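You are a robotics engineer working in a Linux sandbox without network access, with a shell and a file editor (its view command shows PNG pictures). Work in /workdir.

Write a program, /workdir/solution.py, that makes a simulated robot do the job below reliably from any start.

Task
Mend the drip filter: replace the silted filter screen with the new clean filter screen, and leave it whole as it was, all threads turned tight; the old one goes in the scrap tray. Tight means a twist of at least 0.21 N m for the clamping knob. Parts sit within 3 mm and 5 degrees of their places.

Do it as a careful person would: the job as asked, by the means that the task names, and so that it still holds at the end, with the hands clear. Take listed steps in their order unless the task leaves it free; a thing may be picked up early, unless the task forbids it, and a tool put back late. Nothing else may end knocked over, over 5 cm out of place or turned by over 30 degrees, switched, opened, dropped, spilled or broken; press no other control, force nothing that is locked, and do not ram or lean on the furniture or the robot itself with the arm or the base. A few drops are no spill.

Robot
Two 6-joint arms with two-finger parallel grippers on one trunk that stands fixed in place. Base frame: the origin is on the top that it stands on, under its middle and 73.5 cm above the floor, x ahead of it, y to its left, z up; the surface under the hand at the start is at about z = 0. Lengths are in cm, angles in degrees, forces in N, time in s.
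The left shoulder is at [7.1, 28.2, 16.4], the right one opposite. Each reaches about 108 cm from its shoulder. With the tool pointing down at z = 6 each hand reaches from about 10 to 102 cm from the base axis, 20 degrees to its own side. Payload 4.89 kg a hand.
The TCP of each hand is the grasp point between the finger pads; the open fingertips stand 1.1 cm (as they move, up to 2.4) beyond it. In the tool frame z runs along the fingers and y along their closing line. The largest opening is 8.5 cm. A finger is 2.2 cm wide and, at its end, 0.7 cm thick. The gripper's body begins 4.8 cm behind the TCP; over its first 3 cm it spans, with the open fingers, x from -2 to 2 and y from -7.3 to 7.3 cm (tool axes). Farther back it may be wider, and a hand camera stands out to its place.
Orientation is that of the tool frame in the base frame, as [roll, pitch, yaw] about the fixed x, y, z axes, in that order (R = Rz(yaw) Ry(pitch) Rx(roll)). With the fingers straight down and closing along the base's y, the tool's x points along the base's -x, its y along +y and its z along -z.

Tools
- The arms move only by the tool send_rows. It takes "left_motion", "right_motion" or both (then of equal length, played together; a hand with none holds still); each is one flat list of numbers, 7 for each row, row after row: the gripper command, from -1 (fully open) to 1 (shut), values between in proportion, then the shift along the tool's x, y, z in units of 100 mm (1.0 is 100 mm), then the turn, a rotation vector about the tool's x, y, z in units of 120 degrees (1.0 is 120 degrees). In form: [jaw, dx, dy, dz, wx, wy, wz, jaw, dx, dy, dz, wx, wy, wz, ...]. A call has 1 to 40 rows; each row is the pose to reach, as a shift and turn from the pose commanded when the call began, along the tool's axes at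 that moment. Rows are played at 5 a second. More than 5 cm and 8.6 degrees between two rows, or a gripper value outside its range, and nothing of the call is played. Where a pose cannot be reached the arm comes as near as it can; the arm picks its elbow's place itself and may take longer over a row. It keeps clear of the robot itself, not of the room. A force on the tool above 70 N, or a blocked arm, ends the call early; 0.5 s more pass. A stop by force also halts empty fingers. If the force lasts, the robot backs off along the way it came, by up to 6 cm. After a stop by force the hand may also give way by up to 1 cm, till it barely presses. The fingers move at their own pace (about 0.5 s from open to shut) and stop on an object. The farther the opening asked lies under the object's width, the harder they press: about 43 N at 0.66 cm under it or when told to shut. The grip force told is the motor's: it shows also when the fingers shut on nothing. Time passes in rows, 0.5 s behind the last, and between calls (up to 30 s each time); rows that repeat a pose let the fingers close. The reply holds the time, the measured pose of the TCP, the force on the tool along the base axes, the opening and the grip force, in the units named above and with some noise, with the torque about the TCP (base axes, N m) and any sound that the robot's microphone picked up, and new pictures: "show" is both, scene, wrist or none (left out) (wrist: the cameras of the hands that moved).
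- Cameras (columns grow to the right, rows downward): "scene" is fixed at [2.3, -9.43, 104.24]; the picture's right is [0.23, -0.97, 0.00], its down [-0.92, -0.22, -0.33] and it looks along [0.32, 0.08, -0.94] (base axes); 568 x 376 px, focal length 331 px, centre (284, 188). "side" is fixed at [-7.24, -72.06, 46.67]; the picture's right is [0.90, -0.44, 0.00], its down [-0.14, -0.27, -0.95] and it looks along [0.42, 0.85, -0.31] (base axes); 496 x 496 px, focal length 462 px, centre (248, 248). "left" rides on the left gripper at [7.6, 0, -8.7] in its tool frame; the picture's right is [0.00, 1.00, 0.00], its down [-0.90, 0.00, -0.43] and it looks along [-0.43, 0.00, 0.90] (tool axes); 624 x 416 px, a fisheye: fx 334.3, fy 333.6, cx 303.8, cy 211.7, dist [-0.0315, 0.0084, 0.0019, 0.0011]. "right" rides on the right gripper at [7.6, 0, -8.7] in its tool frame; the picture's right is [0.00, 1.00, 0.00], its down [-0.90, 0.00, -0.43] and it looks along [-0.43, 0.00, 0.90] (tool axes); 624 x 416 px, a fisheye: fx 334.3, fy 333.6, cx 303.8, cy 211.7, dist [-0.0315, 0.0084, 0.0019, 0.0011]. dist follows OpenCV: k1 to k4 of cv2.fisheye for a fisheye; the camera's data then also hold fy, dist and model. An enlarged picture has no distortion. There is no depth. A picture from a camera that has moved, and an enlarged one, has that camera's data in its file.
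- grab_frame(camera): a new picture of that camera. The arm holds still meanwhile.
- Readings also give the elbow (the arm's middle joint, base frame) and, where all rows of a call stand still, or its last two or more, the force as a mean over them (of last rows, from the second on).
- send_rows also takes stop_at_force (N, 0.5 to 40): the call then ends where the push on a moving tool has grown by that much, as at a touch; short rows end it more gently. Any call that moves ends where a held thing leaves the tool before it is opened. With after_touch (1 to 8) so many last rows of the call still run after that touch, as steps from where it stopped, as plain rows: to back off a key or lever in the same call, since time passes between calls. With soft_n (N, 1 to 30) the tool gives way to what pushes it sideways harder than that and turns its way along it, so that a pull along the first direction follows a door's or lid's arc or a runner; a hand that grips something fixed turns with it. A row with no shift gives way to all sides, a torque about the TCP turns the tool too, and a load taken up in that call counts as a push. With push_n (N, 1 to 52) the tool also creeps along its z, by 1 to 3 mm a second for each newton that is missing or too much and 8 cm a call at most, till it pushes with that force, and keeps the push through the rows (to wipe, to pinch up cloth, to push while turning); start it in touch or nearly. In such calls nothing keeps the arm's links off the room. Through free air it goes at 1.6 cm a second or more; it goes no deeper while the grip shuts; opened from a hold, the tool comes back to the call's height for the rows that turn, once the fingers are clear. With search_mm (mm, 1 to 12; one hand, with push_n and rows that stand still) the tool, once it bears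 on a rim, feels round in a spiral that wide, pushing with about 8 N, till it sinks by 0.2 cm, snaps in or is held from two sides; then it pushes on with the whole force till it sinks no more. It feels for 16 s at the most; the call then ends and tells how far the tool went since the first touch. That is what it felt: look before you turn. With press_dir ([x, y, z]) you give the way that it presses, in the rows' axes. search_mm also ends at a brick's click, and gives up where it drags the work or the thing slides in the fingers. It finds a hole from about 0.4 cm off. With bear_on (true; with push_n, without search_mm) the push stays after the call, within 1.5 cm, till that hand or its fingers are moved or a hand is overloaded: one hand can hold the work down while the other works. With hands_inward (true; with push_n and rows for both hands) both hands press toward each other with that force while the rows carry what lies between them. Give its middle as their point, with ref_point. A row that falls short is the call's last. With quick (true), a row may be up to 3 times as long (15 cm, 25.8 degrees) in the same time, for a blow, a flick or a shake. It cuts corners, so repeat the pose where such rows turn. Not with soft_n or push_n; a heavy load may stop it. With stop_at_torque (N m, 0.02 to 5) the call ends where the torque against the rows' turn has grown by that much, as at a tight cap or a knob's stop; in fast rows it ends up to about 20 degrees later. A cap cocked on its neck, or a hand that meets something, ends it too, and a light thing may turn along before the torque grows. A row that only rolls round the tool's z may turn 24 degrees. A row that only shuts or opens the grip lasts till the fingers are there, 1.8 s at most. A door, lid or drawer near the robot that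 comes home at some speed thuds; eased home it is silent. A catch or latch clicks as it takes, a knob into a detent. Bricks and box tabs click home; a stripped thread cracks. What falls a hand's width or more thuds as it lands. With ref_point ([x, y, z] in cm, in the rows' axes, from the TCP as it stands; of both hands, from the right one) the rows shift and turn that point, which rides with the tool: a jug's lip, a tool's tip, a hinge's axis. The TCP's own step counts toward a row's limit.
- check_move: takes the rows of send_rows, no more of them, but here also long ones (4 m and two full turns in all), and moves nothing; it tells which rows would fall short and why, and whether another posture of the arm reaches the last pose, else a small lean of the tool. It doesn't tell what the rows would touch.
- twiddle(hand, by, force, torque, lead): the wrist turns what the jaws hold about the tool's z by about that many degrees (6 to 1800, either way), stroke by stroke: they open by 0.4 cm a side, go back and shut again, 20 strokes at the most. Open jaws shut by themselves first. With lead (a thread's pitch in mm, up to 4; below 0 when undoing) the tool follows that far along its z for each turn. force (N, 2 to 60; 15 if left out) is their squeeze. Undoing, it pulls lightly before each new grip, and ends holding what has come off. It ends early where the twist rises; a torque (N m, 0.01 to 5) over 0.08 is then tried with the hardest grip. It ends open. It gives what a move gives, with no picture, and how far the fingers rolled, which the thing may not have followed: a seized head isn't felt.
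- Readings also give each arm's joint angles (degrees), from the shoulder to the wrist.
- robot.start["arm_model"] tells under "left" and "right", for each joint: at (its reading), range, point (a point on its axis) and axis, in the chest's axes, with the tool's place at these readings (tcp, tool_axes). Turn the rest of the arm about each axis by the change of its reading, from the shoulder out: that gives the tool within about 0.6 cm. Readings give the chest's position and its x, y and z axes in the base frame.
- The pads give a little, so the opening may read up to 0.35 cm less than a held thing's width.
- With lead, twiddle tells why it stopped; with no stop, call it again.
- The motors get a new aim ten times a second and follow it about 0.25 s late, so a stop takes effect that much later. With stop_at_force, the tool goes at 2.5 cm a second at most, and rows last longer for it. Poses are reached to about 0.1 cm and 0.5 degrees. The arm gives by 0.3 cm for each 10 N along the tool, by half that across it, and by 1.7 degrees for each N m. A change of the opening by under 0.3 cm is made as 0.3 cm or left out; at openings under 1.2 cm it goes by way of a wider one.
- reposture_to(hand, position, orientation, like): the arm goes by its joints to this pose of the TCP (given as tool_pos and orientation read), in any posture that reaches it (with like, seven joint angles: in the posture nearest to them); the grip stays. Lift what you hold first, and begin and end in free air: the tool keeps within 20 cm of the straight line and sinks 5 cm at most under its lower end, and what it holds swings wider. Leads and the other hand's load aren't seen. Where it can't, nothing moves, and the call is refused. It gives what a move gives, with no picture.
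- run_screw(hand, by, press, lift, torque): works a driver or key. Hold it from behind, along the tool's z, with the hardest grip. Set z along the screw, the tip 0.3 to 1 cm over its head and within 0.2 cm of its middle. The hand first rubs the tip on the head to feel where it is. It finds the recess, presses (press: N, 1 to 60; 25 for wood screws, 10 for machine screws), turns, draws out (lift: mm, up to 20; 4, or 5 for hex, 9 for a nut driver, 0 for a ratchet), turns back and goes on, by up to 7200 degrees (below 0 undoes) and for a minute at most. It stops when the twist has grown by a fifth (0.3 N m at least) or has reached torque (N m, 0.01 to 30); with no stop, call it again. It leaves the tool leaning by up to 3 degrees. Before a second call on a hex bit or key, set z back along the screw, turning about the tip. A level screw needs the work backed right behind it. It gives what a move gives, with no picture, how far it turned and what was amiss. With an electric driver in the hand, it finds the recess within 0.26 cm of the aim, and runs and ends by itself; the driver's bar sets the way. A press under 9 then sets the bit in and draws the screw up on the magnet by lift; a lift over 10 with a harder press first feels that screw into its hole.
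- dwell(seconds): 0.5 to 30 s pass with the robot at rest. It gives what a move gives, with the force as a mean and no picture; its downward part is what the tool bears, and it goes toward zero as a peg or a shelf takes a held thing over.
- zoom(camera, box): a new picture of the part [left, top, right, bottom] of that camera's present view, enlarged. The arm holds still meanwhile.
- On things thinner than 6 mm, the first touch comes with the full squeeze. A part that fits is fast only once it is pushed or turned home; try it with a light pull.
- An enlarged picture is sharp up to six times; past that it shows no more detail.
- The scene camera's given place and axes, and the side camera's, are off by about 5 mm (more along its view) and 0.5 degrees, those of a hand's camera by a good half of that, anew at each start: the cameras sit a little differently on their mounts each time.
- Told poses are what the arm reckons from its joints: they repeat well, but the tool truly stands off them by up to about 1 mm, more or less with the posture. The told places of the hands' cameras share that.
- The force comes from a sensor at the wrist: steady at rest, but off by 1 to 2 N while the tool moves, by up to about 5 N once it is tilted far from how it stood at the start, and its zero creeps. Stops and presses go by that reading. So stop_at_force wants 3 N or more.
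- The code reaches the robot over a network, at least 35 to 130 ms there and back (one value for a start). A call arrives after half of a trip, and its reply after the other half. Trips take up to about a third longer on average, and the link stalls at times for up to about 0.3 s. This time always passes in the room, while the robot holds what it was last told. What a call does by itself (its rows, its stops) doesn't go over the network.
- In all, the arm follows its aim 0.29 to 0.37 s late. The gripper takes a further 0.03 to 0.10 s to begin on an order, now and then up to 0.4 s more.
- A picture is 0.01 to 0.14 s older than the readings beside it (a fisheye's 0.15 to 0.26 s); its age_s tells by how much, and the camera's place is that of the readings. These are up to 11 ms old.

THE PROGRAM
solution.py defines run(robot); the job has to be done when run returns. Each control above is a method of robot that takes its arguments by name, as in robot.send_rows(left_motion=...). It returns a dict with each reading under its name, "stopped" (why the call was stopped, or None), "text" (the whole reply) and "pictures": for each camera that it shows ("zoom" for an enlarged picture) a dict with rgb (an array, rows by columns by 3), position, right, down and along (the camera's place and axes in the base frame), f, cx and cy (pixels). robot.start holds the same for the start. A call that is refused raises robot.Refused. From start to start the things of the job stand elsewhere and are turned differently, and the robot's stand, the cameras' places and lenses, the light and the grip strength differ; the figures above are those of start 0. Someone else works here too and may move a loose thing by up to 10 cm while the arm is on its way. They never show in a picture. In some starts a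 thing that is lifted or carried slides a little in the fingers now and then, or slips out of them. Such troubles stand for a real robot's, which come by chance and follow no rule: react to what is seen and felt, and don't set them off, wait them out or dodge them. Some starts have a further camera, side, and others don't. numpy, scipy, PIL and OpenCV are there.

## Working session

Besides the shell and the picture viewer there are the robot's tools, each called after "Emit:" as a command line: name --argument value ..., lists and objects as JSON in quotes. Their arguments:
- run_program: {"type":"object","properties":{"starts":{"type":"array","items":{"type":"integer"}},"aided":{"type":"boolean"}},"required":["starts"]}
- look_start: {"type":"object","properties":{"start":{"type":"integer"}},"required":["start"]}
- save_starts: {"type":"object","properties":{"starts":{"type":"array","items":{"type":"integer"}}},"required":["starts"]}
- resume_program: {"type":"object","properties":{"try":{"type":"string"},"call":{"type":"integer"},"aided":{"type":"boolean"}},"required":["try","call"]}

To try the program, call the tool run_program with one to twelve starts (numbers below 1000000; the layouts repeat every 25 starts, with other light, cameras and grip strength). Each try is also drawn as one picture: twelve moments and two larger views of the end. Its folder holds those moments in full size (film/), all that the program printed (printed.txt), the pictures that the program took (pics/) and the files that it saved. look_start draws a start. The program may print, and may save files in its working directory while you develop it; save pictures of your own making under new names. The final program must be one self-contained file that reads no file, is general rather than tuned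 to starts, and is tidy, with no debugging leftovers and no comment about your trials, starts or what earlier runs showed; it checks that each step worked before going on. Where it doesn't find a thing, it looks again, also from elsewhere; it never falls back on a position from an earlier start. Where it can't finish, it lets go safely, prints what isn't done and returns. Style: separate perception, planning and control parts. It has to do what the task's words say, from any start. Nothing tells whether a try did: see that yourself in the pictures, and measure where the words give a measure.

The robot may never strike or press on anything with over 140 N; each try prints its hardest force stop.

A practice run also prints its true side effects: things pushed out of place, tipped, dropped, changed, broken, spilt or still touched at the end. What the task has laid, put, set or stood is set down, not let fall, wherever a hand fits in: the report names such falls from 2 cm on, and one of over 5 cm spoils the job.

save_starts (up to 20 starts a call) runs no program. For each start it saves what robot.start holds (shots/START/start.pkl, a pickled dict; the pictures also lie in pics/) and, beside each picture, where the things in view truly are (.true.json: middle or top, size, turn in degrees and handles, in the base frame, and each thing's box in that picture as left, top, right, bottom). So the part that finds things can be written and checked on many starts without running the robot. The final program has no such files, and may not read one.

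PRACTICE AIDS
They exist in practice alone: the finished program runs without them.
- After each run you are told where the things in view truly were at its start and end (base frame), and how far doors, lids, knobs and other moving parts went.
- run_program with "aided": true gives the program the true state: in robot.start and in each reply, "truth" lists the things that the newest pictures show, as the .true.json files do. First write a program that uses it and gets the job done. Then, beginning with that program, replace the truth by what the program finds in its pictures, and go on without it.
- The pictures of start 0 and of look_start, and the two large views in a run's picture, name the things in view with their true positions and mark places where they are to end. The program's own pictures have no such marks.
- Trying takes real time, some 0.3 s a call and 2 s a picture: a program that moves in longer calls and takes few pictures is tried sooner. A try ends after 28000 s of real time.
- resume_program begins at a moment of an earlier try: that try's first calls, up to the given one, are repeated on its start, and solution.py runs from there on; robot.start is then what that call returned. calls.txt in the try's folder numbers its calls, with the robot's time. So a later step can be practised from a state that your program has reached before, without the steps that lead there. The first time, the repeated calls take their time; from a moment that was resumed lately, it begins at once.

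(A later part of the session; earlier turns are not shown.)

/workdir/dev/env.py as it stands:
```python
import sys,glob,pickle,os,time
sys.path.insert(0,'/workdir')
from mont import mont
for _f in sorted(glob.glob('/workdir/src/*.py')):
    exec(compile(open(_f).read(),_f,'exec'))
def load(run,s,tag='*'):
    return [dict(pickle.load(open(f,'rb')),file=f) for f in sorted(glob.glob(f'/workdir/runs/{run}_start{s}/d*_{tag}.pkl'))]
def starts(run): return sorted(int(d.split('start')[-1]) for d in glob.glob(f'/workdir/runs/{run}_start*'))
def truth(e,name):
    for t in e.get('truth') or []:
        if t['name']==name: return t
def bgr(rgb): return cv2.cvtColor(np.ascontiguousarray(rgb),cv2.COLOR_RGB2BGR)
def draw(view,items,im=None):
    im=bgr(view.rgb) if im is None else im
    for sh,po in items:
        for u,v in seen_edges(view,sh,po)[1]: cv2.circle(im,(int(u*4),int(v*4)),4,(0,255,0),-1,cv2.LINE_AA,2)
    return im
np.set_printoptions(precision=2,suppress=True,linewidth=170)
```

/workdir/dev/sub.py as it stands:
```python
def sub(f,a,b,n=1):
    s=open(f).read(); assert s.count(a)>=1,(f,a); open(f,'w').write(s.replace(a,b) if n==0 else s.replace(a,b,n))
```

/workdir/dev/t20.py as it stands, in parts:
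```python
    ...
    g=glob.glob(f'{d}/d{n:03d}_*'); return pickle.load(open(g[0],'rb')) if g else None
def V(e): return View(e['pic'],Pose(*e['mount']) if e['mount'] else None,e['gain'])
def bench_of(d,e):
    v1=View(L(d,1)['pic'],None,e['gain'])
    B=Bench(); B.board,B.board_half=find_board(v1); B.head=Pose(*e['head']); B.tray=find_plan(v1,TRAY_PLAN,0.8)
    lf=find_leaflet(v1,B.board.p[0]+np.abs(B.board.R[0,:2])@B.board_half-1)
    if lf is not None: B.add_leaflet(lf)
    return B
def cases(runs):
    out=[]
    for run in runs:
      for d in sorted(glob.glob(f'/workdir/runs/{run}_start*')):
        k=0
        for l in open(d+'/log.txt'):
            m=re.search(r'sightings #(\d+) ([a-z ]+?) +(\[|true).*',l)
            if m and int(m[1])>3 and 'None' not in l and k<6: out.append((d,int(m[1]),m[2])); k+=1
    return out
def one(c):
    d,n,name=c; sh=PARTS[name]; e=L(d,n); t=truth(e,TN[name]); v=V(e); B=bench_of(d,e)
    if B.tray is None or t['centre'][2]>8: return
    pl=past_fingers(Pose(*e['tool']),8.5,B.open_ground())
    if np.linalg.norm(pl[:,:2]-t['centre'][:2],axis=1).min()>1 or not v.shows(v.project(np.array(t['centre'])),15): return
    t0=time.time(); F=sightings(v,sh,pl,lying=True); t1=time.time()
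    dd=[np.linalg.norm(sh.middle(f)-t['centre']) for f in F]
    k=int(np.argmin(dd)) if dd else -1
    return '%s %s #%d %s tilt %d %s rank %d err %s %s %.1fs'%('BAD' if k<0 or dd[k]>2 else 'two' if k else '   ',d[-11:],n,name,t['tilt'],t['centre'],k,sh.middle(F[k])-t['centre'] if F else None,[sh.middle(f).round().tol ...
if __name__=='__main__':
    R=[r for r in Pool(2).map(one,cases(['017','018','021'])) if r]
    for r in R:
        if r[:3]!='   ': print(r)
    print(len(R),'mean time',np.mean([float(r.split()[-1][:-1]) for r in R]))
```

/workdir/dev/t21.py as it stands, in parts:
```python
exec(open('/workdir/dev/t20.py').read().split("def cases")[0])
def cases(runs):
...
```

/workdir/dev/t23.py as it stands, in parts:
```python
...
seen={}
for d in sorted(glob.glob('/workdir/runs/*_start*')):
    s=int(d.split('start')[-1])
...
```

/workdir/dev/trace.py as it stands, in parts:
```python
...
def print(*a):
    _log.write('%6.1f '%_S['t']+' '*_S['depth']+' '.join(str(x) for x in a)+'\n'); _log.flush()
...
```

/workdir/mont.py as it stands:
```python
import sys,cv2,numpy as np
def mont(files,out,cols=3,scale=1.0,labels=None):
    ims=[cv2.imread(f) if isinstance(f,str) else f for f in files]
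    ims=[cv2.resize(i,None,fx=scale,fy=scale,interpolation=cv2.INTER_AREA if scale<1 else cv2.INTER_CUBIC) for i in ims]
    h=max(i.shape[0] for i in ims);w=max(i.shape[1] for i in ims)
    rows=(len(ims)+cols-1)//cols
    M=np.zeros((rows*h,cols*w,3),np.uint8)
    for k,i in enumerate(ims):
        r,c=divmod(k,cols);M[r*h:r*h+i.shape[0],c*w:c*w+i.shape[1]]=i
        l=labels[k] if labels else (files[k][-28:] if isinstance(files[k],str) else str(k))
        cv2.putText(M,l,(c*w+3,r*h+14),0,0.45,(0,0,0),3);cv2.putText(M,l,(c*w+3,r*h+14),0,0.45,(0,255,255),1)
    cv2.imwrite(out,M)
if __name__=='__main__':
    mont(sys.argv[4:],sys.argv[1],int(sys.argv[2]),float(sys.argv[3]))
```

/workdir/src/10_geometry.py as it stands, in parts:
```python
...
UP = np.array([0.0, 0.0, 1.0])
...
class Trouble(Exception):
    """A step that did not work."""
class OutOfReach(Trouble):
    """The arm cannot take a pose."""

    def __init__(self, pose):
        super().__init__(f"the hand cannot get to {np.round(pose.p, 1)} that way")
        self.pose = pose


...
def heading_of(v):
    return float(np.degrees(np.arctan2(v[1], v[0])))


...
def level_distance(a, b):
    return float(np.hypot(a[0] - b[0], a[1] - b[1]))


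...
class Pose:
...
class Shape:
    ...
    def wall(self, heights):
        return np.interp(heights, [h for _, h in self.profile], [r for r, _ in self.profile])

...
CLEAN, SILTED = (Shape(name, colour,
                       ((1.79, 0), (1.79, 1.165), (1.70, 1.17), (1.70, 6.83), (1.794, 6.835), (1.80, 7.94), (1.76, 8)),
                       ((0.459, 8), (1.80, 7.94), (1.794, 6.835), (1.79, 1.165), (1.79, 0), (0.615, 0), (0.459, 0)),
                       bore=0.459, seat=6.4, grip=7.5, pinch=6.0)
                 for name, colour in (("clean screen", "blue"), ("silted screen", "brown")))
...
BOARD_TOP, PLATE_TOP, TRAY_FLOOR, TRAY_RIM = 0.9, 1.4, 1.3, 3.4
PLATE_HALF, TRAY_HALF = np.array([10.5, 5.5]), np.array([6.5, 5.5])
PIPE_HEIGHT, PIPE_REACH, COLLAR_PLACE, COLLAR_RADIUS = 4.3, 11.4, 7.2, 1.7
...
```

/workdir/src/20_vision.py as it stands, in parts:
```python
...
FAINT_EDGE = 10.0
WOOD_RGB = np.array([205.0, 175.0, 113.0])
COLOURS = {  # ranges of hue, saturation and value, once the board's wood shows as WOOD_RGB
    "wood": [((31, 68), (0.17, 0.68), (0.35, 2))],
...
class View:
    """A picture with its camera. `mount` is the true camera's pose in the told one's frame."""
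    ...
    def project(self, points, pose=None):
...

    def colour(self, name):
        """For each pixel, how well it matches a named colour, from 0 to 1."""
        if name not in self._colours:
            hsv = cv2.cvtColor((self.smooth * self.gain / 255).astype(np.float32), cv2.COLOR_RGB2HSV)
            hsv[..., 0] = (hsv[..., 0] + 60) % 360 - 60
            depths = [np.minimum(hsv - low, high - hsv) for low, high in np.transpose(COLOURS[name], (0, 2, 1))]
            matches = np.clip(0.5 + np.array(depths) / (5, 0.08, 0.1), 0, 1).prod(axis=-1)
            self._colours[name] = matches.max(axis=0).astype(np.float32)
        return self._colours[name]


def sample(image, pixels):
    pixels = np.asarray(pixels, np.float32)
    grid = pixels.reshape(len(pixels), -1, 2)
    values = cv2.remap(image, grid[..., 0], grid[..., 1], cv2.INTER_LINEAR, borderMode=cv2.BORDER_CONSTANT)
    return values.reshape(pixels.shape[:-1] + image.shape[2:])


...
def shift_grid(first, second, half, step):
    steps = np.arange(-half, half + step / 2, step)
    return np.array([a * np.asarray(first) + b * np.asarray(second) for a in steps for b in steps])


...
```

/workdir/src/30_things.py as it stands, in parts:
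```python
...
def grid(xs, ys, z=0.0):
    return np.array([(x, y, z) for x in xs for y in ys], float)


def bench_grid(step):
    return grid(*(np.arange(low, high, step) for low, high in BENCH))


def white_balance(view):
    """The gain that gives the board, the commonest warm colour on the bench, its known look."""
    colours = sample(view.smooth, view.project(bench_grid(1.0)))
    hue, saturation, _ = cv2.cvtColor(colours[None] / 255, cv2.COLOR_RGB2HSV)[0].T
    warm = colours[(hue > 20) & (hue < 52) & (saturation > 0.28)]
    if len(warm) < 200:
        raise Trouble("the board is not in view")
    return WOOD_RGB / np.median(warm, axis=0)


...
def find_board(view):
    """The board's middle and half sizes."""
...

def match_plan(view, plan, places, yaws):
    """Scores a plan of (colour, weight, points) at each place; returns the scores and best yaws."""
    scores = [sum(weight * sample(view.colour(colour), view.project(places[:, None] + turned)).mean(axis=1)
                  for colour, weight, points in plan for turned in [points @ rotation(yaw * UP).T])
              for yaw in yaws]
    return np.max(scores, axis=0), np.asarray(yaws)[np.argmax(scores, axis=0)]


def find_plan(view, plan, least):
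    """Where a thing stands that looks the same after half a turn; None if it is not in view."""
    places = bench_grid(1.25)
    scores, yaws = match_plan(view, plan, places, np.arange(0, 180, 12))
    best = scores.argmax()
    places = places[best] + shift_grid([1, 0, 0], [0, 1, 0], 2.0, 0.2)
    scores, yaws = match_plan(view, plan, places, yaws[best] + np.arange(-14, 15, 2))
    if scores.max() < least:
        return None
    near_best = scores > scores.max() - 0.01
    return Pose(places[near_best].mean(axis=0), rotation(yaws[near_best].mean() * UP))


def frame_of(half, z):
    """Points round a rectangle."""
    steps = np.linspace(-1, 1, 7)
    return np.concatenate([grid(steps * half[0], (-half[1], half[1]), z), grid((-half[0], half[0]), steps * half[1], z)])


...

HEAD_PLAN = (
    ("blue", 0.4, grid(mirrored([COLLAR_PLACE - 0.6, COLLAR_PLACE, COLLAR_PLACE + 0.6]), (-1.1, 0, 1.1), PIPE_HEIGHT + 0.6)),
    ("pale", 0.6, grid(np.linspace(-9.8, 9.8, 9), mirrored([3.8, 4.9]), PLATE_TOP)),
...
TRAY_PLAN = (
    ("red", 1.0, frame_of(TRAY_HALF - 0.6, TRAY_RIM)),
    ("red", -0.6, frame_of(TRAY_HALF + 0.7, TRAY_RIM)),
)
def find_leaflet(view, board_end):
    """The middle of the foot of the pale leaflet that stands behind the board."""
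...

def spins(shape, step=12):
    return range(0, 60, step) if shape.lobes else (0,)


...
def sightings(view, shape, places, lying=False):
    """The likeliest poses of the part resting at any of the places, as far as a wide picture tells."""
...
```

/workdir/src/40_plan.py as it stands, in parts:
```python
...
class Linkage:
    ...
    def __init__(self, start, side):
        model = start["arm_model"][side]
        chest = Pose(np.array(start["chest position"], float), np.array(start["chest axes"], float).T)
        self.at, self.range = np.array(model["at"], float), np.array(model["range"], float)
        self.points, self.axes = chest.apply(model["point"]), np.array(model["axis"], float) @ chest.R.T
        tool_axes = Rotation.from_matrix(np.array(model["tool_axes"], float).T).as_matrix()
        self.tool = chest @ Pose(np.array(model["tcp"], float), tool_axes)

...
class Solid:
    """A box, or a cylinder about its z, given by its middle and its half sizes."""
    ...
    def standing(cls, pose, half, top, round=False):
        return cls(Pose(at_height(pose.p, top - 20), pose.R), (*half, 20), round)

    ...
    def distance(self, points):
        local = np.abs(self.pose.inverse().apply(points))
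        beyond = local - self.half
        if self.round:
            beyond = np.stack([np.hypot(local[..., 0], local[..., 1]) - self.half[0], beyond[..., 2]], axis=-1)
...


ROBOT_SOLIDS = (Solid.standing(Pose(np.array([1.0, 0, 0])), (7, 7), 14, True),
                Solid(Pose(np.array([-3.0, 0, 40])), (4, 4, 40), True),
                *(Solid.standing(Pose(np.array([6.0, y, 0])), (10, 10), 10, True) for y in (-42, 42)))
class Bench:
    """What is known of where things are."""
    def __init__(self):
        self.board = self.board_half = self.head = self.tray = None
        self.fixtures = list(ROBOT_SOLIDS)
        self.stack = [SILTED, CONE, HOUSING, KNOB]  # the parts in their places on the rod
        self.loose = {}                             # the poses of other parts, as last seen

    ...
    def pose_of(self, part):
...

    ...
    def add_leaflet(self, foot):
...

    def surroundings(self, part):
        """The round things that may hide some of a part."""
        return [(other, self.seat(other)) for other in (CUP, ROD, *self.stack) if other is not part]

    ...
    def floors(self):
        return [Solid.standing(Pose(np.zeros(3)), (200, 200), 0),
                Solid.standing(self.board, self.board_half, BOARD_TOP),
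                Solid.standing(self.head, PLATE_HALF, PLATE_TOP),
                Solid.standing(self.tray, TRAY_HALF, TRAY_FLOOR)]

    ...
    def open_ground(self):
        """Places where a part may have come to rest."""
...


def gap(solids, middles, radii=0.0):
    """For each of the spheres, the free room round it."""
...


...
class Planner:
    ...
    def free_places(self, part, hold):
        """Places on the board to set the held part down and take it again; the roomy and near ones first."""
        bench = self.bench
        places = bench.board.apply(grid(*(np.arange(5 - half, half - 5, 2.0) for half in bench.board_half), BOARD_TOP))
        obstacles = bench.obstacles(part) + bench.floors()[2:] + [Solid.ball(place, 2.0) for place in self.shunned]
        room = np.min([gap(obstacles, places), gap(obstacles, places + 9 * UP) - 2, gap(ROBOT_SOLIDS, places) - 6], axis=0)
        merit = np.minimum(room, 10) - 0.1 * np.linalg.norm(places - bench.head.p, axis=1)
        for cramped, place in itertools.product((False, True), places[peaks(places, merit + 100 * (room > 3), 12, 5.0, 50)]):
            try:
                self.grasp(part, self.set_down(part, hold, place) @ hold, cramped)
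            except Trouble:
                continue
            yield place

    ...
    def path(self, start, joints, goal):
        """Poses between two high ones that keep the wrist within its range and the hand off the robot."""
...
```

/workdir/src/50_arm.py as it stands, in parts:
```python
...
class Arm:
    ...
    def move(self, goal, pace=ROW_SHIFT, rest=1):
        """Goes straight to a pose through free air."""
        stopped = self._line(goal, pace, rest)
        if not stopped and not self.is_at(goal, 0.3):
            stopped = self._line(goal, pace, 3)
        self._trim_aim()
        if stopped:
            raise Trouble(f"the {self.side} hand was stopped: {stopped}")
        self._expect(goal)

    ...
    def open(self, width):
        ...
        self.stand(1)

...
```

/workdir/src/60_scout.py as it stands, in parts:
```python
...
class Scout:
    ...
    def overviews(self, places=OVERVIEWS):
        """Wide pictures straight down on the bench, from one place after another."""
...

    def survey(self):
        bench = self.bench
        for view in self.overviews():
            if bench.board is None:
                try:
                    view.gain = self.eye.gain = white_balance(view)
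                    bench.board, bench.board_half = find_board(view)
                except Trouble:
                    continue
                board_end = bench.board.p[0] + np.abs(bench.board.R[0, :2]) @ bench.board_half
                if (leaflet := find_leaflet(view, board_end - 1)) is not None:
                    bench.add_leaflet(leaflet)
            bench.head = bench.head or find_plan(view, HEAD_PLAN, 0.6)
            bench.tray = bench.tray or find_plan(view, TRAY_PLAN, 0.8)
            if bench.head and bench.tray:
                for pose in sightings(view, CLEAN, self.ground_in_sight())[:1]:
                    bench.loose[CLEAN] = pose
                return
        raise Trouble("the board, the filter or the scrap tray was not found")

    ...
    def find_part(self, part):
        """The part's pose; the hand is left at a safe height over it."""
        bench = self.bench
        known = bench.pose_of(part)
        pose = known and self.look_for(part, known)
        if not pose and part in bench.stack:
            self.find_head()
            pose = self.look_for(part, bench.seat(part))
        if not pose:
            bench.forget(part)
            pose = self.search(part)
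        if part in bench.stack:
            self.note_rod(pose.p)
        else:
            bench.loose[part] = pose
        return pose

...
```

View /workdir/v/wall.png

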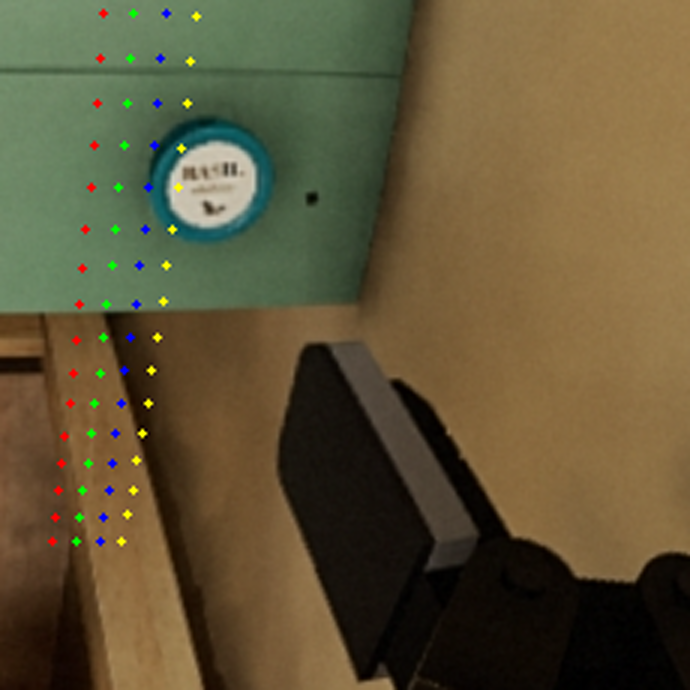

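```bash
cd /workdir && python3 - <<'EOF'
exec(open('dev/sub.py').read())
g,v,t,p,a,s,j,r=['src/%s.py'%n for n in '10_geometry 20_vision 30_things 40_plan 50_arm 60_scout 70_job 80_run'.split()]
sub(g,'PLATE_HALF, TRAY_HALF = np.array([10.5, 5.5]), np.array([6.5, 5.5])',
      'BOARD_HALF, PLATE_HALF, TRAY_HALF = np.array([43.0, 17.0]), np.array([10.5, 5.5]), np.array([6.5, 5.5])')
sub(v,'''WOOD_RGB = np.array([205.0, 175.0, 113.0])
''','''CUT_OFF_RGB = (250, 250, 235)  # from here on a channel may be over-exposed
WOOD_RGB = np.array([205.0, 175.0, 113.0])
''')
sub(v,'''    def colour(self, name):
''','''    def balanced(self):
        """The colours after the gain. An over-exposed red or green is taken to be as in wood, or else as in white."""
        rgb, cut_off = (self.smooth * self.gain).astype(np.float32), self.smooth > CUT_OFF_RGB
        for channel in (1, 0):
            ratio = np.where(cut_off[..., 2], 1, WOOD_RGB[channel] / WOOD_RGB[channel + 1])
            rgb[..., channel] = np.maximum(rgb[..., channel], cut_off[..., channel] * ratio * rgb[..., channel + 1])
        return rgb

    def colour(self, name):
''')
sub(v,'cv2.cvtColor((self.smooth * self.gain / 255).astype(np.float32), cv2.COLOR_RGB2HSV)','cv2.cvtColor(self.balanced() / 255, cv2.COLOR_RGB2HSV)')
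src=open(t).read()
i,k=src.index('def white_balance'),src.index('def match_plan')
src=src[:i]+'''def white_balance(view):
    """The gain that gives the board, the commonest warm colour on the bench, its known look."""
    colours = sample(View(view.picture).balanced(), view.project(bench_grid(1.0)))
    hue, saturation, _ = cv2.cvtColor(colours[None] / 255, cv2.COLOR_RGB2HSV)[0].T
    warm = colours[(hue > 20) & (hue < 60) & (saturation > 0.28)]
    return WOOD_RGB / np.median(warm, axis=0) if len(warm) > 200 else 1.0


'''+src[k:]
open(t,'w').write(src)
sub(t,'''    places = places[best] + shift_grid([1, 0, 0], [0, 1, 0], 2.0, 0.2)
    scores, yaws = match_plan(view, plan, places, yaws[best] + np.arange(-14, 15, 2))
''','''    places = places[best] + shift_grid([1, 0, 0], [0, 1, 0], 2.0, 0.2)
    scores, yaws = match_plan(view, plan, places, yaws[best] + np.arange(-14, 15))
''')
sub(t,'''HEAD_PLAN = (
''','''BOARD_PLAN = (
    ("wood", 1.0, np.concatenate([frame_of(BOARD_HALF - inset, BOARD_TOP) for inset in (0.3, 1.0, 3.0)])),
    ("wood", -1.0, np.concatenate([frame_of(BOARD_HALF + outset, BOARD_TOP) for outset in (0.3, 1.0, 3.0)])),
)
HEAD_PLAN = (
''')
sub(t,'''def spins(shape, step=12):
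''','''def find_wall(view, board_end):
    """The y at which the green table top ends at the wall, to the left of the board."""
    xs, ys = np.arange(20.0, 56.0), np.arange(board_end, board_end + 30, 0.5)
    green = sample(view.colour("green"), view.project(grid(xs, ys).reshape(len(xs), len(ys), 3)))
    return ys[green.mean(axis=0) > 0.4].max(initial=board_end + 6)


def spins(shape, step=12):
''')
sub(p,'self.board = self.board_half = self.head = self.tray = None','self.board = self.wall = self.head = self.tray = None')
sub(p,'''    def surroundings(self, part):
''','''    def add_wall(self, y):
        self.wall = Solid(Pose(np.array([0, y + 20, 0])), (200, 20, 200))
        self.fixtures.append(self.wall)

    def surroundings(self, part):
''')
sub(p,'Solid.standing(self.board, self.board_half, BOARD_TOP)','Solid.standing(self.board, BOARD_HALF, BOARD_TOP)')
sub(p,'for half in bench.board_half), BOARD_TOP))','for half in BOARD_HALF), BOARD_TOP))')
sub(p,'''        room = np.min([gap(obstacles, places), gap(obstacles, places + 9 * UP) - 2, gap(ROBOT_SOLIDS, places) - 6], axis=0)
''','''        room = np.min([gap(obstacles, places), gap(obstacles, places + 9 * UP) - 2,
                       gap(ROBOT_SOLIDS, places) - 6, bench.wall.distance(places) - 16], axis=0)
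''')
sub(s,'''    def survey(self):
        bench = self.bench
        for view in self.overviews():
            if bench.board is None:
                try:
                    view.gain = self.eye.gain = white_balance(view)
                    bench.board, bench.board_half = find_board(view)
                except Trouble:
                    continue
                board_end = bench.board.p[0] + np.abs(bench.board.R[0, :2]) @ bench.board_half
                if (leaflet := find_leaflet(view, board_end - 1)) is not None:
                    bench.add_leaflet(leaflet)
            bench.head''','''    def note_board(self, view):
        """Sets the camera's colours by the board, and notes it and what stands round it; returns whether it showed."""
        bench = self.bench
        view.gain = self.eye.gain = white_balance(view)
        bench.board = find_plan(view, BOARD_PLAN, 0.45)
        if bench.board:
            far_end, left_end = bench.board.p[:2] + np.abs(bench.board.R[:2, :2]) @ BOARD_HALF
            bench.add_wall(find_wall(view, left_end))
            if (leaflet := find_leaflet(view, far_end - 1)) is not None:
                bench.add_leaflet(leaflet)
        return bool(bench.board)

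    def survey(self):
        bench = self.bench
        for view in self.overviews():
            if not (bench.board or self.note_board(view)):
                continue
            bench.head''')
sub(s,'''        known = bench.pose_of(part)
        pose = known and''','''        known = bench.pose_of(part)
        bench.loose.pop(part, None)
        pose = known and''')
sub(g,'''    def __init__(self, pose):
        super().__init__(f"the hand cannot get to {np.round(pose.p, 1)} that way")
''','''    def __init__(self, pose, why=None):
        super().__init__(f"the hand cannot get to {np.round(pose.p, 1)} that way" + (f": {why}" if why else ""))
''')
sub(a,'''            raise Trouble(f"the {self.side} hand was stopped: {stopped}")
''','''            raise OutOfReach(goal, stopped)
''')
EOF
cat > dev/t28.py <<'EOF'
exec(open('/workdir/dev/env.py').read())
import json
from multiprocessing import Pool
def loadp(f):
    p=json.load(open(f[:-4]+'.json')); p['rgb']=cv2.imread(f)[...,::-1].copy(); return p
def things(s):
    out={}
    for c in('scene','left','right','side'):
        f=f'/workdir/shots/{s%25}/pics/000_{c}.true.json'
        if os.path.exists(f):
            T=json.load(open(f)); T=T if isinstance(T,list) else T['things']
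            out.update({t['name']:t for t in T})
    return out
def expose(p,blue,cast=(1,1,1)):
    v=View(p); c=np.median(sample(v.smooth,v.project(grid(np.arange(24,44,1.),np.arange(-10,42,1.),0.9))),axis=0)
    k=blue/c[2] if blue else 1
    if k<1 and c[0]>250: return None
    return {**p,'rgb':np.clip(p['rgb']*k*np.array(cast)+0.5,0,255).astype(np.uint8)}
def one(a):
    s,f,blue,cast=a; p=expose(loadp(f),blue,cast)
    if p is None: return
    T=things(s); v=View(p); v=View(p,None,white_balance(v)); res={}
    for nm,plan,tn in(('board',BOARD_PLAN,'filter parts board'),('head',HEAD_PLAN,'filter head'),('tray',TRAY_PLAN,'scrap tray')):
        pl=find_plan(v,plan,-9); t=T[tn]; c=t.get('centre') or t['top']
        sc=match_plan(v,plan,pl.p[None],[heading_of(pl.R[:,0])])[0][0]
        res[nm]=(sc,level_distance(pl.p,c),abs((heading_of(pl.R[:,0])-t['yaw']+90)%180-90),pl)
    B=Bench(); B.board,B.head,B.tray=[res[k][3] for k in('board','head','tray')]
    far,left=B.board.p[:2]+np.abs(B.board.R[:2,:2])@BOARD_HALF
    w=find_wall(v,left); lf=find_leaflet(v,far-1); B.add_wall(w)
    if lf is not None: B.add_leaflet(lf)
    F=sightings(v,CLEAN,B.open_ground()); e=level_distance(F[0].p,T['clean filter screen']['centre']) if F else 99
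    L=T['drip filter leaflet']['centre']
    return [s]+[x for k in('board','head','tray') for x in res[k][:3]]+[w-(63.8 if s%25 in(9,13,17) else 69),99 if lf is None else lf[0]-L[0]+7.5,99 if lf is None else lf[1]-L[1],e]
if __name__=='__main__':
    seen=pickle.load(open('/workdir/dev/overviews.pkl','rb')); items=sorted(seen.items())
    P=Pool(os.cpu_count())
    print('cols: board sc,d,yaw | head sc,d,yaw | tray sc,d,yaw | wall | leaflet dx dy | clean')
    for spec in sys.argv[1:]:
        blue,cast,step=eval(spec)
        R=np.array([r for r in P.map(one,[(s,f,blue,cast) for s,f in items[::-step]]) if r])
        print(spec,len(R)); print('  min',R[:,1:].min(axis=0)); print('  max',R[:,1:].max(axis=0))
        bad=R[(R[:,1]<0.45)|(R[:,2]>1.5)|(R[:,4]<0.6)|(R[:,5]>1.5)|(R[:,7]<0.8)|(R[:,13]>1.5)]
        for b in bad[:6]: print('   bad',b)
        print('   nbad',len(bad),flush=True)
EOF
nproc; time python3 dev/t28.py "0,(1,1,1),1"
```

```text
2
cols: board sc,d,yaw | head sc,d,yaw | tray sc,d,yaw | wall | leaflet dx dy | cleanmultiprocessing.pool.RemoteTraceback: 
"""
Traceback (most recent call last):
  File "/workdir/dev/t28.py", line 24, in one
    pl=find_plan(v,plan,-9); t=T[tn]; c=t.get('centre') or t['top']
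                               ~^^^^
KeyError: 'filter parts board'
"""

The above exception was the direct cause of the following exception:

Traceback (most recent call last):
  File "/workdir/dev/t28.py", line 40, in <module>
    R=np.array([r for r in P.map(one,[(s,f,blue,cast) for s,f in items[::-step]]) if r])
                           ~~~~~^^^^^^^^^^^^^^^^^^^^^^^^^^^^^^^^^^^^^^^^^^^^^^^^^
KeyError: 'filter parts board'

real	0m13.904s
user	0m24.811s
sys	0m2.033s
```

```bash
cd /workdir && python3 - <<'EOF'
import glob,json,pickle,os
L={}
for f in glob.glob('/workdir/shots/[0-9]*/pics/*.true.json'):
    s=int(f.split('/')[3]); T=json.load(open(f)); T=T if isinstance(T,list) else T['things']
    L.setdefault(s%25,{}).update({t['name']:t for t in T})
print(len(L),[(k,n) for k,v in L.items() for n in('filter parts board','filter head','scrap tray','clean filter screen','drip filter leaflet') if n not in v])
pickle.dump(L,open('/workdir/dev/layouts.pkl','wb'))
exec(open('dev/sub.py').read())
s=open('dev/t28.py').read(); i,k=s.index('def things'),s.index('def expose')
open('dev/t28.py','w').write(s[:i]+"LAY=pickle.load(open('/workdir/dev/layouts.pkl','rb'))\ndef things(s):\n    T=dict(LAY[s%25]); T.setdefault('scrap tray',T['filter scrap']); return T\n"+s[k:])
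EOF
time python3 dev/t28.py "0,(1,1,1),1"
```

```text
25 [(15, 'filter parts board'), (4, 'scrap tray')]
cols: board sc,d,yaw | head sc,d,yaw | tray sc,d,yaw | wall | leaflet dx dy | cleanmultiprocessing.pool.RemoteTraceback: 
"""
Traceback (most recent call last):
  File "/workdir/dev/t28.py", line 19, in one
    pl=find_plan(v,plan,-9); t=T[tn]; c=t.get('centre') or t['top']
                               ~^^^^
KeyError: 'filter parts board'
"""

The above exception was the direct cause of the following exception:

Traceback (most recent call last):
  File "/workdir/dev/t28.py", line 35, in <module>
    R=np.array([r for r in P.map(one,[(s,f,blue,cast) for s,f in items[::-step]]) if r])
                           ~~~~~^^^^^^^^^^^^^^^^^^^^^^^^^^^^^^^^^^^^^^^^^^^^^^^^^
KeyError: 'filter parts board'

real	1m34.098s
user	2m34.872s
sys	0m9.781s
```

```bash
cd /workdir && python3 - <<'EOF'
import pickle
L=pickle.load(open('dev/layouts.pkl','rb')); L[15]['filter parts board']=dict(centre=[34.0,14.1,0.5],yaw=-89.0); pickle.dump(L,open('dev/layouts.pkl','wb'))
EOF
export OMP_NUM_THREADS=1; time python3 dev/t28.py "0,(1,1,1),1" "165,(1,1,1),3" "200,(1,1,1),3" "55,(1,1,1),3"
```

```text
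cols: board sc,d,yaw | head sc,d,yaw | tray sc,d,yaw | wall | leaflet dx dy | clean
0,(1,1,1),1 72
  min [ 0.67  0.05  0.    0.72  0.05  0.    0.94  0.06  0.   -1.53 -3.55  0.2   0.03]
  max [ 0.98  1.72  2.    1.    0.87  1.75  1.    1.38  2.    1.59 -1.77  3.2   0.82]
   bad [213.     0.71   1.72   2.     0.98   0.57   0.25   1.     0.52   0.4   -0.62  -1.87   1.3    0.58]
   nbad 1
165,(1,1,1),3 24
  min [ 0.42  0.1   0.    0.67  0.07  0.    0.99  0.06  0.   -1.76 -3.   -0.1   0.06]
  max [ 0.95  6.81  1.    0.97  0.81  3.5   1.    0.89  2.    0.79 -1.74  3.5   0.58]
   bad [326.     0.42   6.81   0.     0.67   0.36   0.     1.     0.6    1.    -0.12  -2.59   2.8    0.33]
   nbad 1
200,(1,1,1),3 24
  min [  0.36   0.05   0.     0.52   0.02   0.     0.88   0.05   0.   -44.75  -7.95 -29.5    0.1 ]
  max [ 0.95 27.62 90.    0.93 30.49  4.33  1.    0.89  1.5   1.14 -1.81  2.8  99.  ]
   bad [335.     0.38   6.59  15.     0.85   0.32   0.     0.98   0.14   0.   -12.41  -2.16   0.2    0.29]
   bad [329.     0.67   0.74   1.     0.73   0.19   1.33   0.96   0.22   0.    -1.2   -7.95 -19.7   99.  ]
   bad [220.     0.84   0.57   0.25   0.67   0.37   0.67   1.     0.41   0.    -0.62  -6.37 -17.    99.  ]
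   bad [124.     0.82   0.67   0.     0.84   0.27   0.5    0.97   0.89   1.5   -0.01  -2.8    2.8   23.49]
   bad [120.     0.9    0.53   0.     0.52  30.49   4.33   0.97   0.41   1.    -0.58  -1.81   1.    99.  ]
   bad [114.     0.84   0.72   0.     0.83   0.43   2.     0.99   0.41   1.    -0.8   -6.25 -29.5   34.19]
   nbad 10
55,(1,1,1),3 22
  min [ 0.83  0.1   0.    0.81  0.11  0.    0.97  0.06  0.   -1.15 -2.95  0.2   0.07]
  max [ 0.97  0.7   1.    0.98  0.72  1.33  1.    0.89  2.    0.85 -2.    2.8   0.55]
   nbad 0
real	3m52.218s
user	7m2.882s
sys	0m26.026s
```

```bash
cd /workdir && cat > dev/t29.py <<'EOF'
src=open('/workdir/dev/t28.py').read(); exec(src[:src.index("if __name__")])
seen=pickle.load(open('/workdir/dev/overviews.pkl','rb')); ims=[];lab=[]
for spec in sys.argv[1:]:
    s,blue=eval(spec); p=expose(loadp(seen[s]),blue); v=View(p); g=white_balance(v); v=View(p,None,g)
    m=(np.dstack([np.maximum(v.colour('blue'),v.colour('pale')),np.maximum(v.colour('green'),v.colour('pale')),np.maximum(v.colour('wood'),v.colour('pale'))])*255).astype(np.uint8)
    ims+=[bgr(p['rgb']),m]; lab+=[spec,str(np.round(g,2))]
mont(ims,'/workdir/v/masks.png',4,0.7,lab)
EOF
python3 dev/t29.py 213,0 330,0 326,165 335,200 120,200 114,200
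```

```text
(no output)
```

View /workdir/v/masks.png

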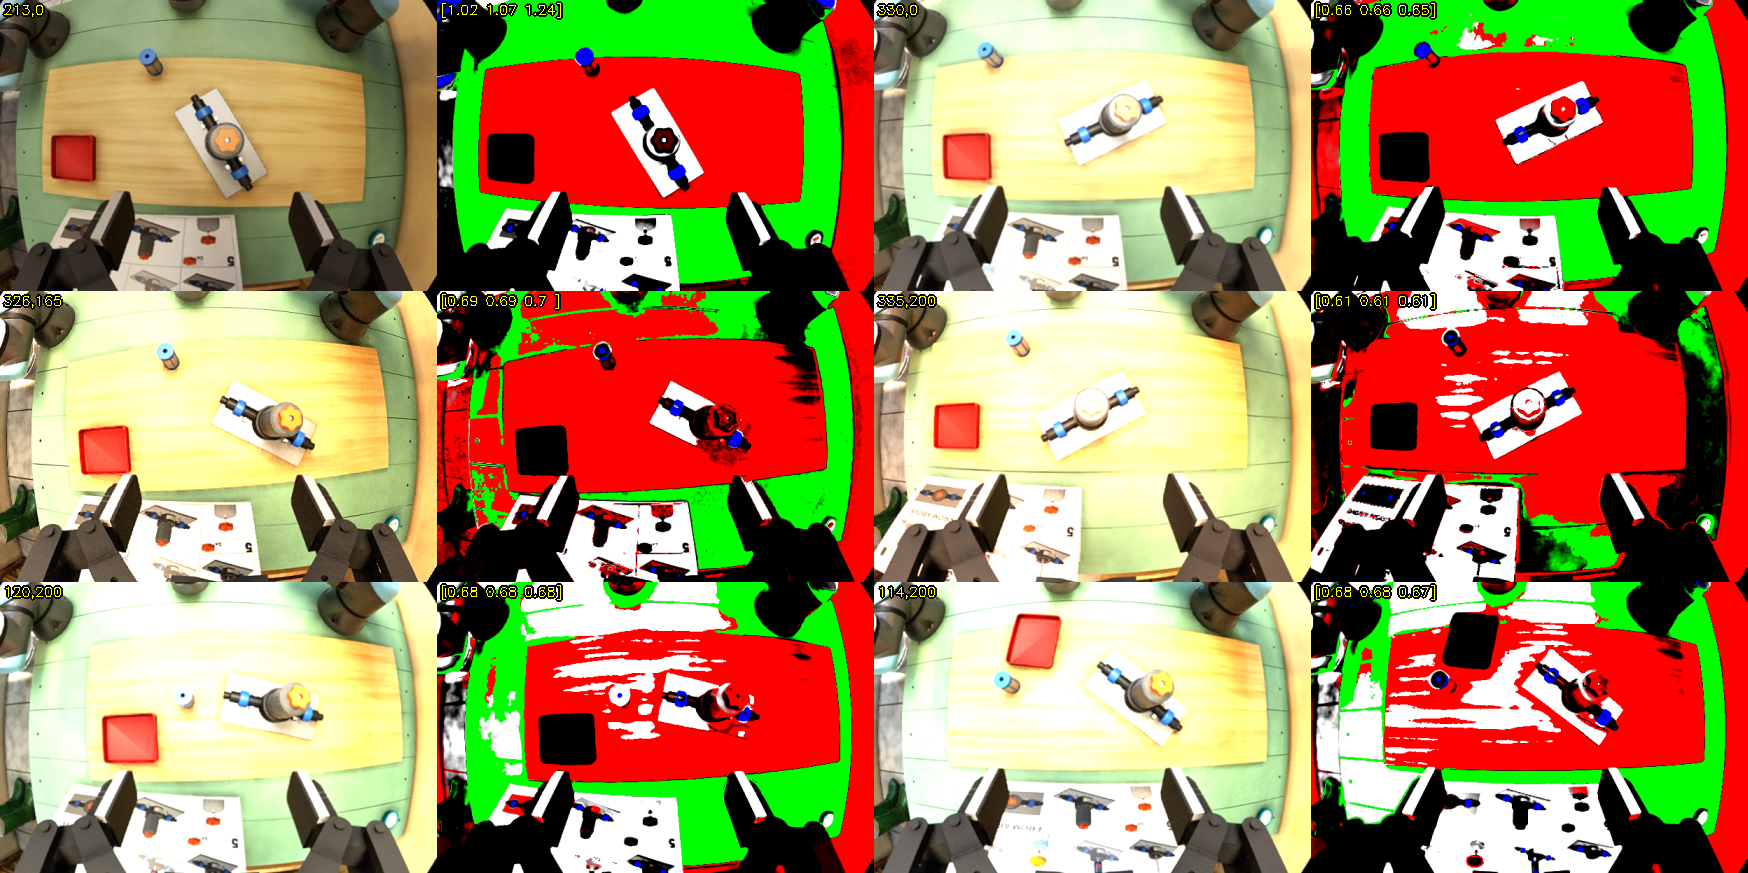

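```bash
cd /workdir && python3 - <<'EOF'
exec(open('dev/sub.py').read())
t='src/30_things.py'
sub(t,'''    best = scores.argmax()
    places = places[best] + shift_grid([1, 0, 0], [0, 1, 0], 2.0, 0.2)
    scores, yaws = match_plan(view, plan, places, yaws[best] + np.arange(-14, 15))
''','''    for step, turn in ((0.7, 2.0), (0.2, 0.6)):
        best = scores.argmax()
        places = places[best] + shift_grid([1, 0, 0], [0, 1, 0], 10 * step, step)
        scores, yaws = match_plan(view, plan, places, yaws[best] + turn * np.arange(-7, 8))
''')
sub('src/60_scout.py','BOARD_PLAN, 0.45','BOARD_PLAN, 0.4')
sub('dev/t28.py','R[:,1]<0.45','R[:,1]<0.4')
EOF
export OMP_NUM_THREADS=1; time python3 dev/t28.py "0,(1,1,1),1" "165,(1,1,1),3" "140,(1,1,1),4" "85,(0.85,1,1.1),5" "85,(1.1,1,0.9),5"
```

```text
cols: board sc,d,yaw | head sc,d,yaw | tray sc,d,yaw | wall | leaflet dx dy | clean
0,(1,1,1),1 72
  min [ 0.7   0.07  0.    0.73  0.05  0.    0.94  0.04  0.   -1.45 -3.35  0.2   0.03]
  max [ 0.98  1.28  1.    1.    0.87  1.65  1.    1.45  2.    1.4  -1.72  3.5   0.82]
   nbad 0
165,(1,1,1),3 24
  min [ 0.59  0.07  0.    0.65  0.09  0.    0.98  0.    0.   -1.37 -3.15 -0.1   0.06]
  max [ 0.96  0.7   1.    0.96  0.81  3.3   1.    0.92  1.8   0.85 -1.7   3.5   0.58]
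   nbad 0
140,(1,1,1),4 17
  min [ 0.65  0.07  0.    0.7   0.18  0.    0.97  0.09  0.2  -1.05 -3.07  0.2   0.04]
  max [ 0.97  0.75  0.6   0.93  0.79  3.    1.    0.83  1.95  1.1  -1.95  2.8   0.8 ]
   nbad 0
85,(0.85,1,1.1),5 14
  min [ 0.57  0.16  0.    0.75  0.11  0.4   0.94  0.09  0.1  -1.36 -2.94  0.2   0.11]
  max [ 0.97  1.36  1.    0.99  0.7   1.3   1.    1.42  1.45  1.37 -1.89  2.8   0.82]
   nbad 0
85,(1.1,1,0.9),5 14
  min [  0.42   0.11   0.     0.59   0.15   0.1    0.94   0.05   0.   -23.78  -2.85   0.8    0.1 ]
  max [ 0.97  9.62  0.6   0.99  0.65  1.2   1.    1.45  1.38  1.2  99.   99.    0.82]
   bad [335.     0.42   9.62   0.6    0.59   0.23   1.     1.     0.34   0.2  -23.78  99.    99.     0.28]
   nbad 1
real	3m45.650s
user	6m51.170s
sys	0m24.171s
```

```bash
cd /workdir && python3 - <<'EOF'
exec(open('dev/sub.py').read())
t='src/30_things.py'
sub(t,'''    """The gain that gives the board, the commonest warm colour on the bench, its known look."""
    colours = sample(View(view.picture).balanced(), view.project(bench_grid(1.0)))
''','''    """The gain that gives the board, the commonest warm colour in the middle of the bench, its known look."""
    places = bench_grid(1.5)
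    colours = sample(View(view.picture).balanced(), view.project(0.6 * places + 0.4 * places.mean(axis=0)))
''')
s=open('dev/t20.py').read()
i,k=s.index('def V(e)'),s.index('def cases')
s=s[:i]+'''BLUE=float(sys.argv[1])
def ex(p,k): return {**p,'rgb':np.clip(p['rgb']*k+0.5,0,255).astype(np.uint8)}
_C={}
def setup(d):
    if d not in _C:
        p=L(d,1)['pic']; k=BLUE/(113/white_balance(View(p))[2]) if BLUE else 1.0
        p=ex(p,k); g=white_balance(View(p)); v1=View(p,None,g)
        B=Bench(); B.board=find_plan(v1,BOARD_PLAN,0.4); B.tray=find_plan(v1,TRAY_PLAN,0.8)
        lf=find_leaflet(v1,B.board.p[0]+np.abs(B.board.R[0,:2])@BOARD_HALF-1)
        if lf is not None: B.add_leaflet(lf)
        _C[d]=B,k,g
    return _C[d]
'''+s[k:]
s=s.replace("v=V(e); B=bench_of(d,e)","B,k,g=setup(d); B.head=Pose(*e['head']); v=View(ex(e['pic'],k),Pose(*e['mount']) if e['mount'] else None,g)")
s=s.replace("['017','018','021']","['017','018','021','022','024']").replace("if r[:3]!='   ': print(r)","if r[:3]=='BAD': print(r[:75])").replace("print(len(R),","print(len(R),'two',sum(r[:3]=='two' for r in R),")
open('dev/t30.py','w').write(s)
EOF
export OMP_NUM_THREADS=1; python3 dev/t28.py "85,(1.1,1,0.9),5" "165,(1,1,1),6"; for b in 0 130 165; do echo == $b; python3 dev/t30.py $b; done
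```

```text
cols: board sc,d,yaw | head sc,d,yaw | tray sc,d,yaw | wall | leaflet dx dy | clean
85,(1.1,1,0.9),5 14
  min [ 0.7   0.12  0.    0.67  0.21  0.    0.94  0.05  0.   -1.55 -2.85  0.2   0.1 ]
  max [ 0.97  1.24  0.6   0.98  0.62  4.    1.    1.45  1.38  0.9  -1.91  3.3   0.82]
   nbad 0
165,(1,1,1),6 12
  min [  0.62   0.07   0.     0.64   0.13   0.12   0.95   0.04   0.   -14.37  -2.7    0.2    0.06]
  max [ 0.9   0.68  0.55  0.94  0.36  3.    1.    0.83  1.8   0.19 -1.75  2.8   0.46]
   nbad 0
== 0
BAD /017_start8 #88 clamping knob tilt 90 [52.5, 9.4, 1.6] rank 1 err [-15.
BAD /017_start8 #93 clamping knob tilt 90 [52.5, 9.4, 1.6] rank 0 err [-13.
BAD 018_start19 #56 pressure cone tilt 180 [30.4, -7.7, 1.7] rank -1 err No
95 two 1 mean time 2.653684210526316
== 130
BAD 017_start12 #16 clamping knob tilt 0 [47.0, 26.4, 1.7] rank 1 err [ 1.7
BAD /017_start8 #88 clamping knob tilt 90 [52.5, 9.4, 1.6] rank 1 err [-15.
BAD /017_start8 #93 clamping knob tilt 90 [52.5, 9.4, 1.6] rank 0 err [-13.
BAD 021_start16 #92 pressure cone tilt 180 [27.1, 26.0, 1.7] rank -1 err No
BAD 022_start13 #103 clamping knob tilt 90 [39.9, -19.4, 2.5] rank 1 err [ 
BAD 022_start21 #49 pressure cone tilt 180 [41.7, -4.4, 1.7] rank -1 err No
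BAD /022_start4 #149 clamping knob tilt 0 [23.3, 18.5, 1.7] rank 1 err [12.
BAD /022_start4 #156 clamping knob tilt 0 [23.3, 18.5, 1.7] rank 1 err [ -7
95 two 0 mean time 2.6926315789473687
== 165
BAD /017_start3 #25 clamping knob tilt 0 [39.1, 6.8, 1.7] rank 1 err [ -5.8
BAD /017_start8 #88 clamping knob tilt 90 [52.5, 9.4, 1.6] rank 1 err [-19.
BAD 018_start19 #54 pressure cone tilt 180 [30.4, -7.7, 1.7] rank -1 err No
BAD 018_start19 #55 pressure cone tilt 180 [30.4, -7.7, 1.7] rank -1 err No
BAD 018_start19 #56 pressure cone tilt 180 [30.4, -7.7, 1.7] rank -1 err No
BAD 021_start16 #92 pressure cone tilt 180 [27.1, 26.0, 1.7] rank -1 err No
BAD 022_start10 #120 clamping knob tilt 180 [26.1, -18.5, 1.7] rank 1 err [
BAD 022_start13 #103 clamping knob tilt 90 [39.9, -19.4, 2.5] rank 0 err [-
BAD 022_start15 #117 clamping knob tilt 180 [44.3, 16.2, 1.7] rank 0 err [ 
BAD 022_start21 #49 pressure cone tilt 180 [41.7, -4.4, 1.7] rank -1 err No
BAD /022_start4 #149 clamping knob tilt 0 [23.3, 18.5, 1.7] rank 1 err [21.
BAD /022_start4 #156 clamping knob tilt 0 [23.3, 18.5, 1.7] rank 0 err [-3.
BAD /022_start7 #28 pressure cone tilt 90 [28.8, -7.4, 2.5] rank -1 err Non
95 two 7 mean time 2.661052631578948
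```

```bash
cd /workdir && export OMP_NUM_THREADS=1; sed 's/^BLUE=float(sys.argv\[1\])/BLUE=float(sys.argv[1]); exec(sys.argv[2])/' dev/t30.py > dev/t31.py; echo == 130 off; python3 dev/t31.py 130 "CUT_OFF_RGB=(300,300,300)"; cat > dev/t32.py <<'EOF'
import sys; A=sys.argv[1:]; sys.argv=['',A[0]]
src=open('/workdir/dev/t30.py').read(); exec(src[:src.index("if __name__")])
ims=[];lab=[]
for spec in A[1:]:
    run,n,name=spec.split(':'); d='/workdir/runs/'+run; e=L(d,int(n)); sh=PARTS[name]; t=truth(e,TN[name]); B,k,g=setup(d)
    v=View(ex(e['pic'],k),None,g); u,w=v.project(np.array(t['centre'])).astype(int); sl=np.s_[max(w-30,0):w+30,max(u-30,0):u+30]
    m=(np.dstack([v.colour('pale'),v.colour(sh.colour),v.colour('wood')])*255).astype(np.uint8)
    ims+=[bgr(v.rgb)[sl],m[sl]]; lab+=[spec[:16],'']
    print(spec,[v.smooth[w+a,u+b].round().astype(int).tolist() for a,b in((0,7),(7,0),(-7,0),(0,-7),(22,22))],g)
mont(ims,'/workdir/v/masks.png',6,4,lab)
EOF
python3 dev/t32.py 130 "017_start12:16:clamping knob" "021_start16:92:pressure cone" "022_start13:103:clamping knob" "022_start21:49:pressure cone" "022_start4:149:clamping knob" "022_start4:156:clamping knob"
```

```text
== 130 off
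BAD 017_start12 #16 clamping knob tilt 0 [47.0, 26.4, 1.7] rank 1 err [ 1.7
BAD /017_start8 #88 clamping knob tilt 90 [52.5, 9.4, 1.6] rank 1 err [-15.
BAD /017_start8 #93 clamping knob tilt 90 [52.5, 9.4, 1.6] rank 0 err [-13.
BAD 022_start13 #103 clamping knob tilt 90 [39.9, -19.4, 2.5] rank 1 err [ 
BAD /022_start4 #149 clamping knob tilt 0 [23.3, 18.5, 1.7] rank 0 err [12.
BAD /022_start4 #156 clamping knob tilt 0 [23.3, 18.5, 1.7] rank 0 err [20.
95 two 0 mean time 2.848421052631579
017_start12:16:clamping knob [[255, 188, 94], [255, 189, 96], [247, 177, 102], [253, 186, 103], [255, 227, 132]] [0.8  0.81 0.87]
021_start16:92:pressure cone [[255, 253, 112], [255, 255, 126], [243, 214, 78], [255, 255, 135], [255, 204, 117]] [0.8  0.83 0.87]
022_start13:103:clamping knob [[255, 137, 30], [108, 68, 31], [255, 133, 34], [249, 104, 17], [255, 215, 132]] [0.8  0.81 0.87]
022_start21:49:pressure cone [[192, 155, 52], [253, 248, 105], [255, 255, 126], [255, 255, 118], [251, 210, 138]] [0.81 0.84 0.87]
022_start4:149:clamping knob [[255, 218, 124], [255, 220, 130], [255, 219, 126], [255, 222, 131], [255, 210, 113]] [0.78 0.78 0.87]
022_start4:156:clamping knob [[255, 181, 66], [255, 188, 75], [255, 187, 71], [255, 179, 73], [255, 233, 129]] [0.78 0.78 0.87]
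```

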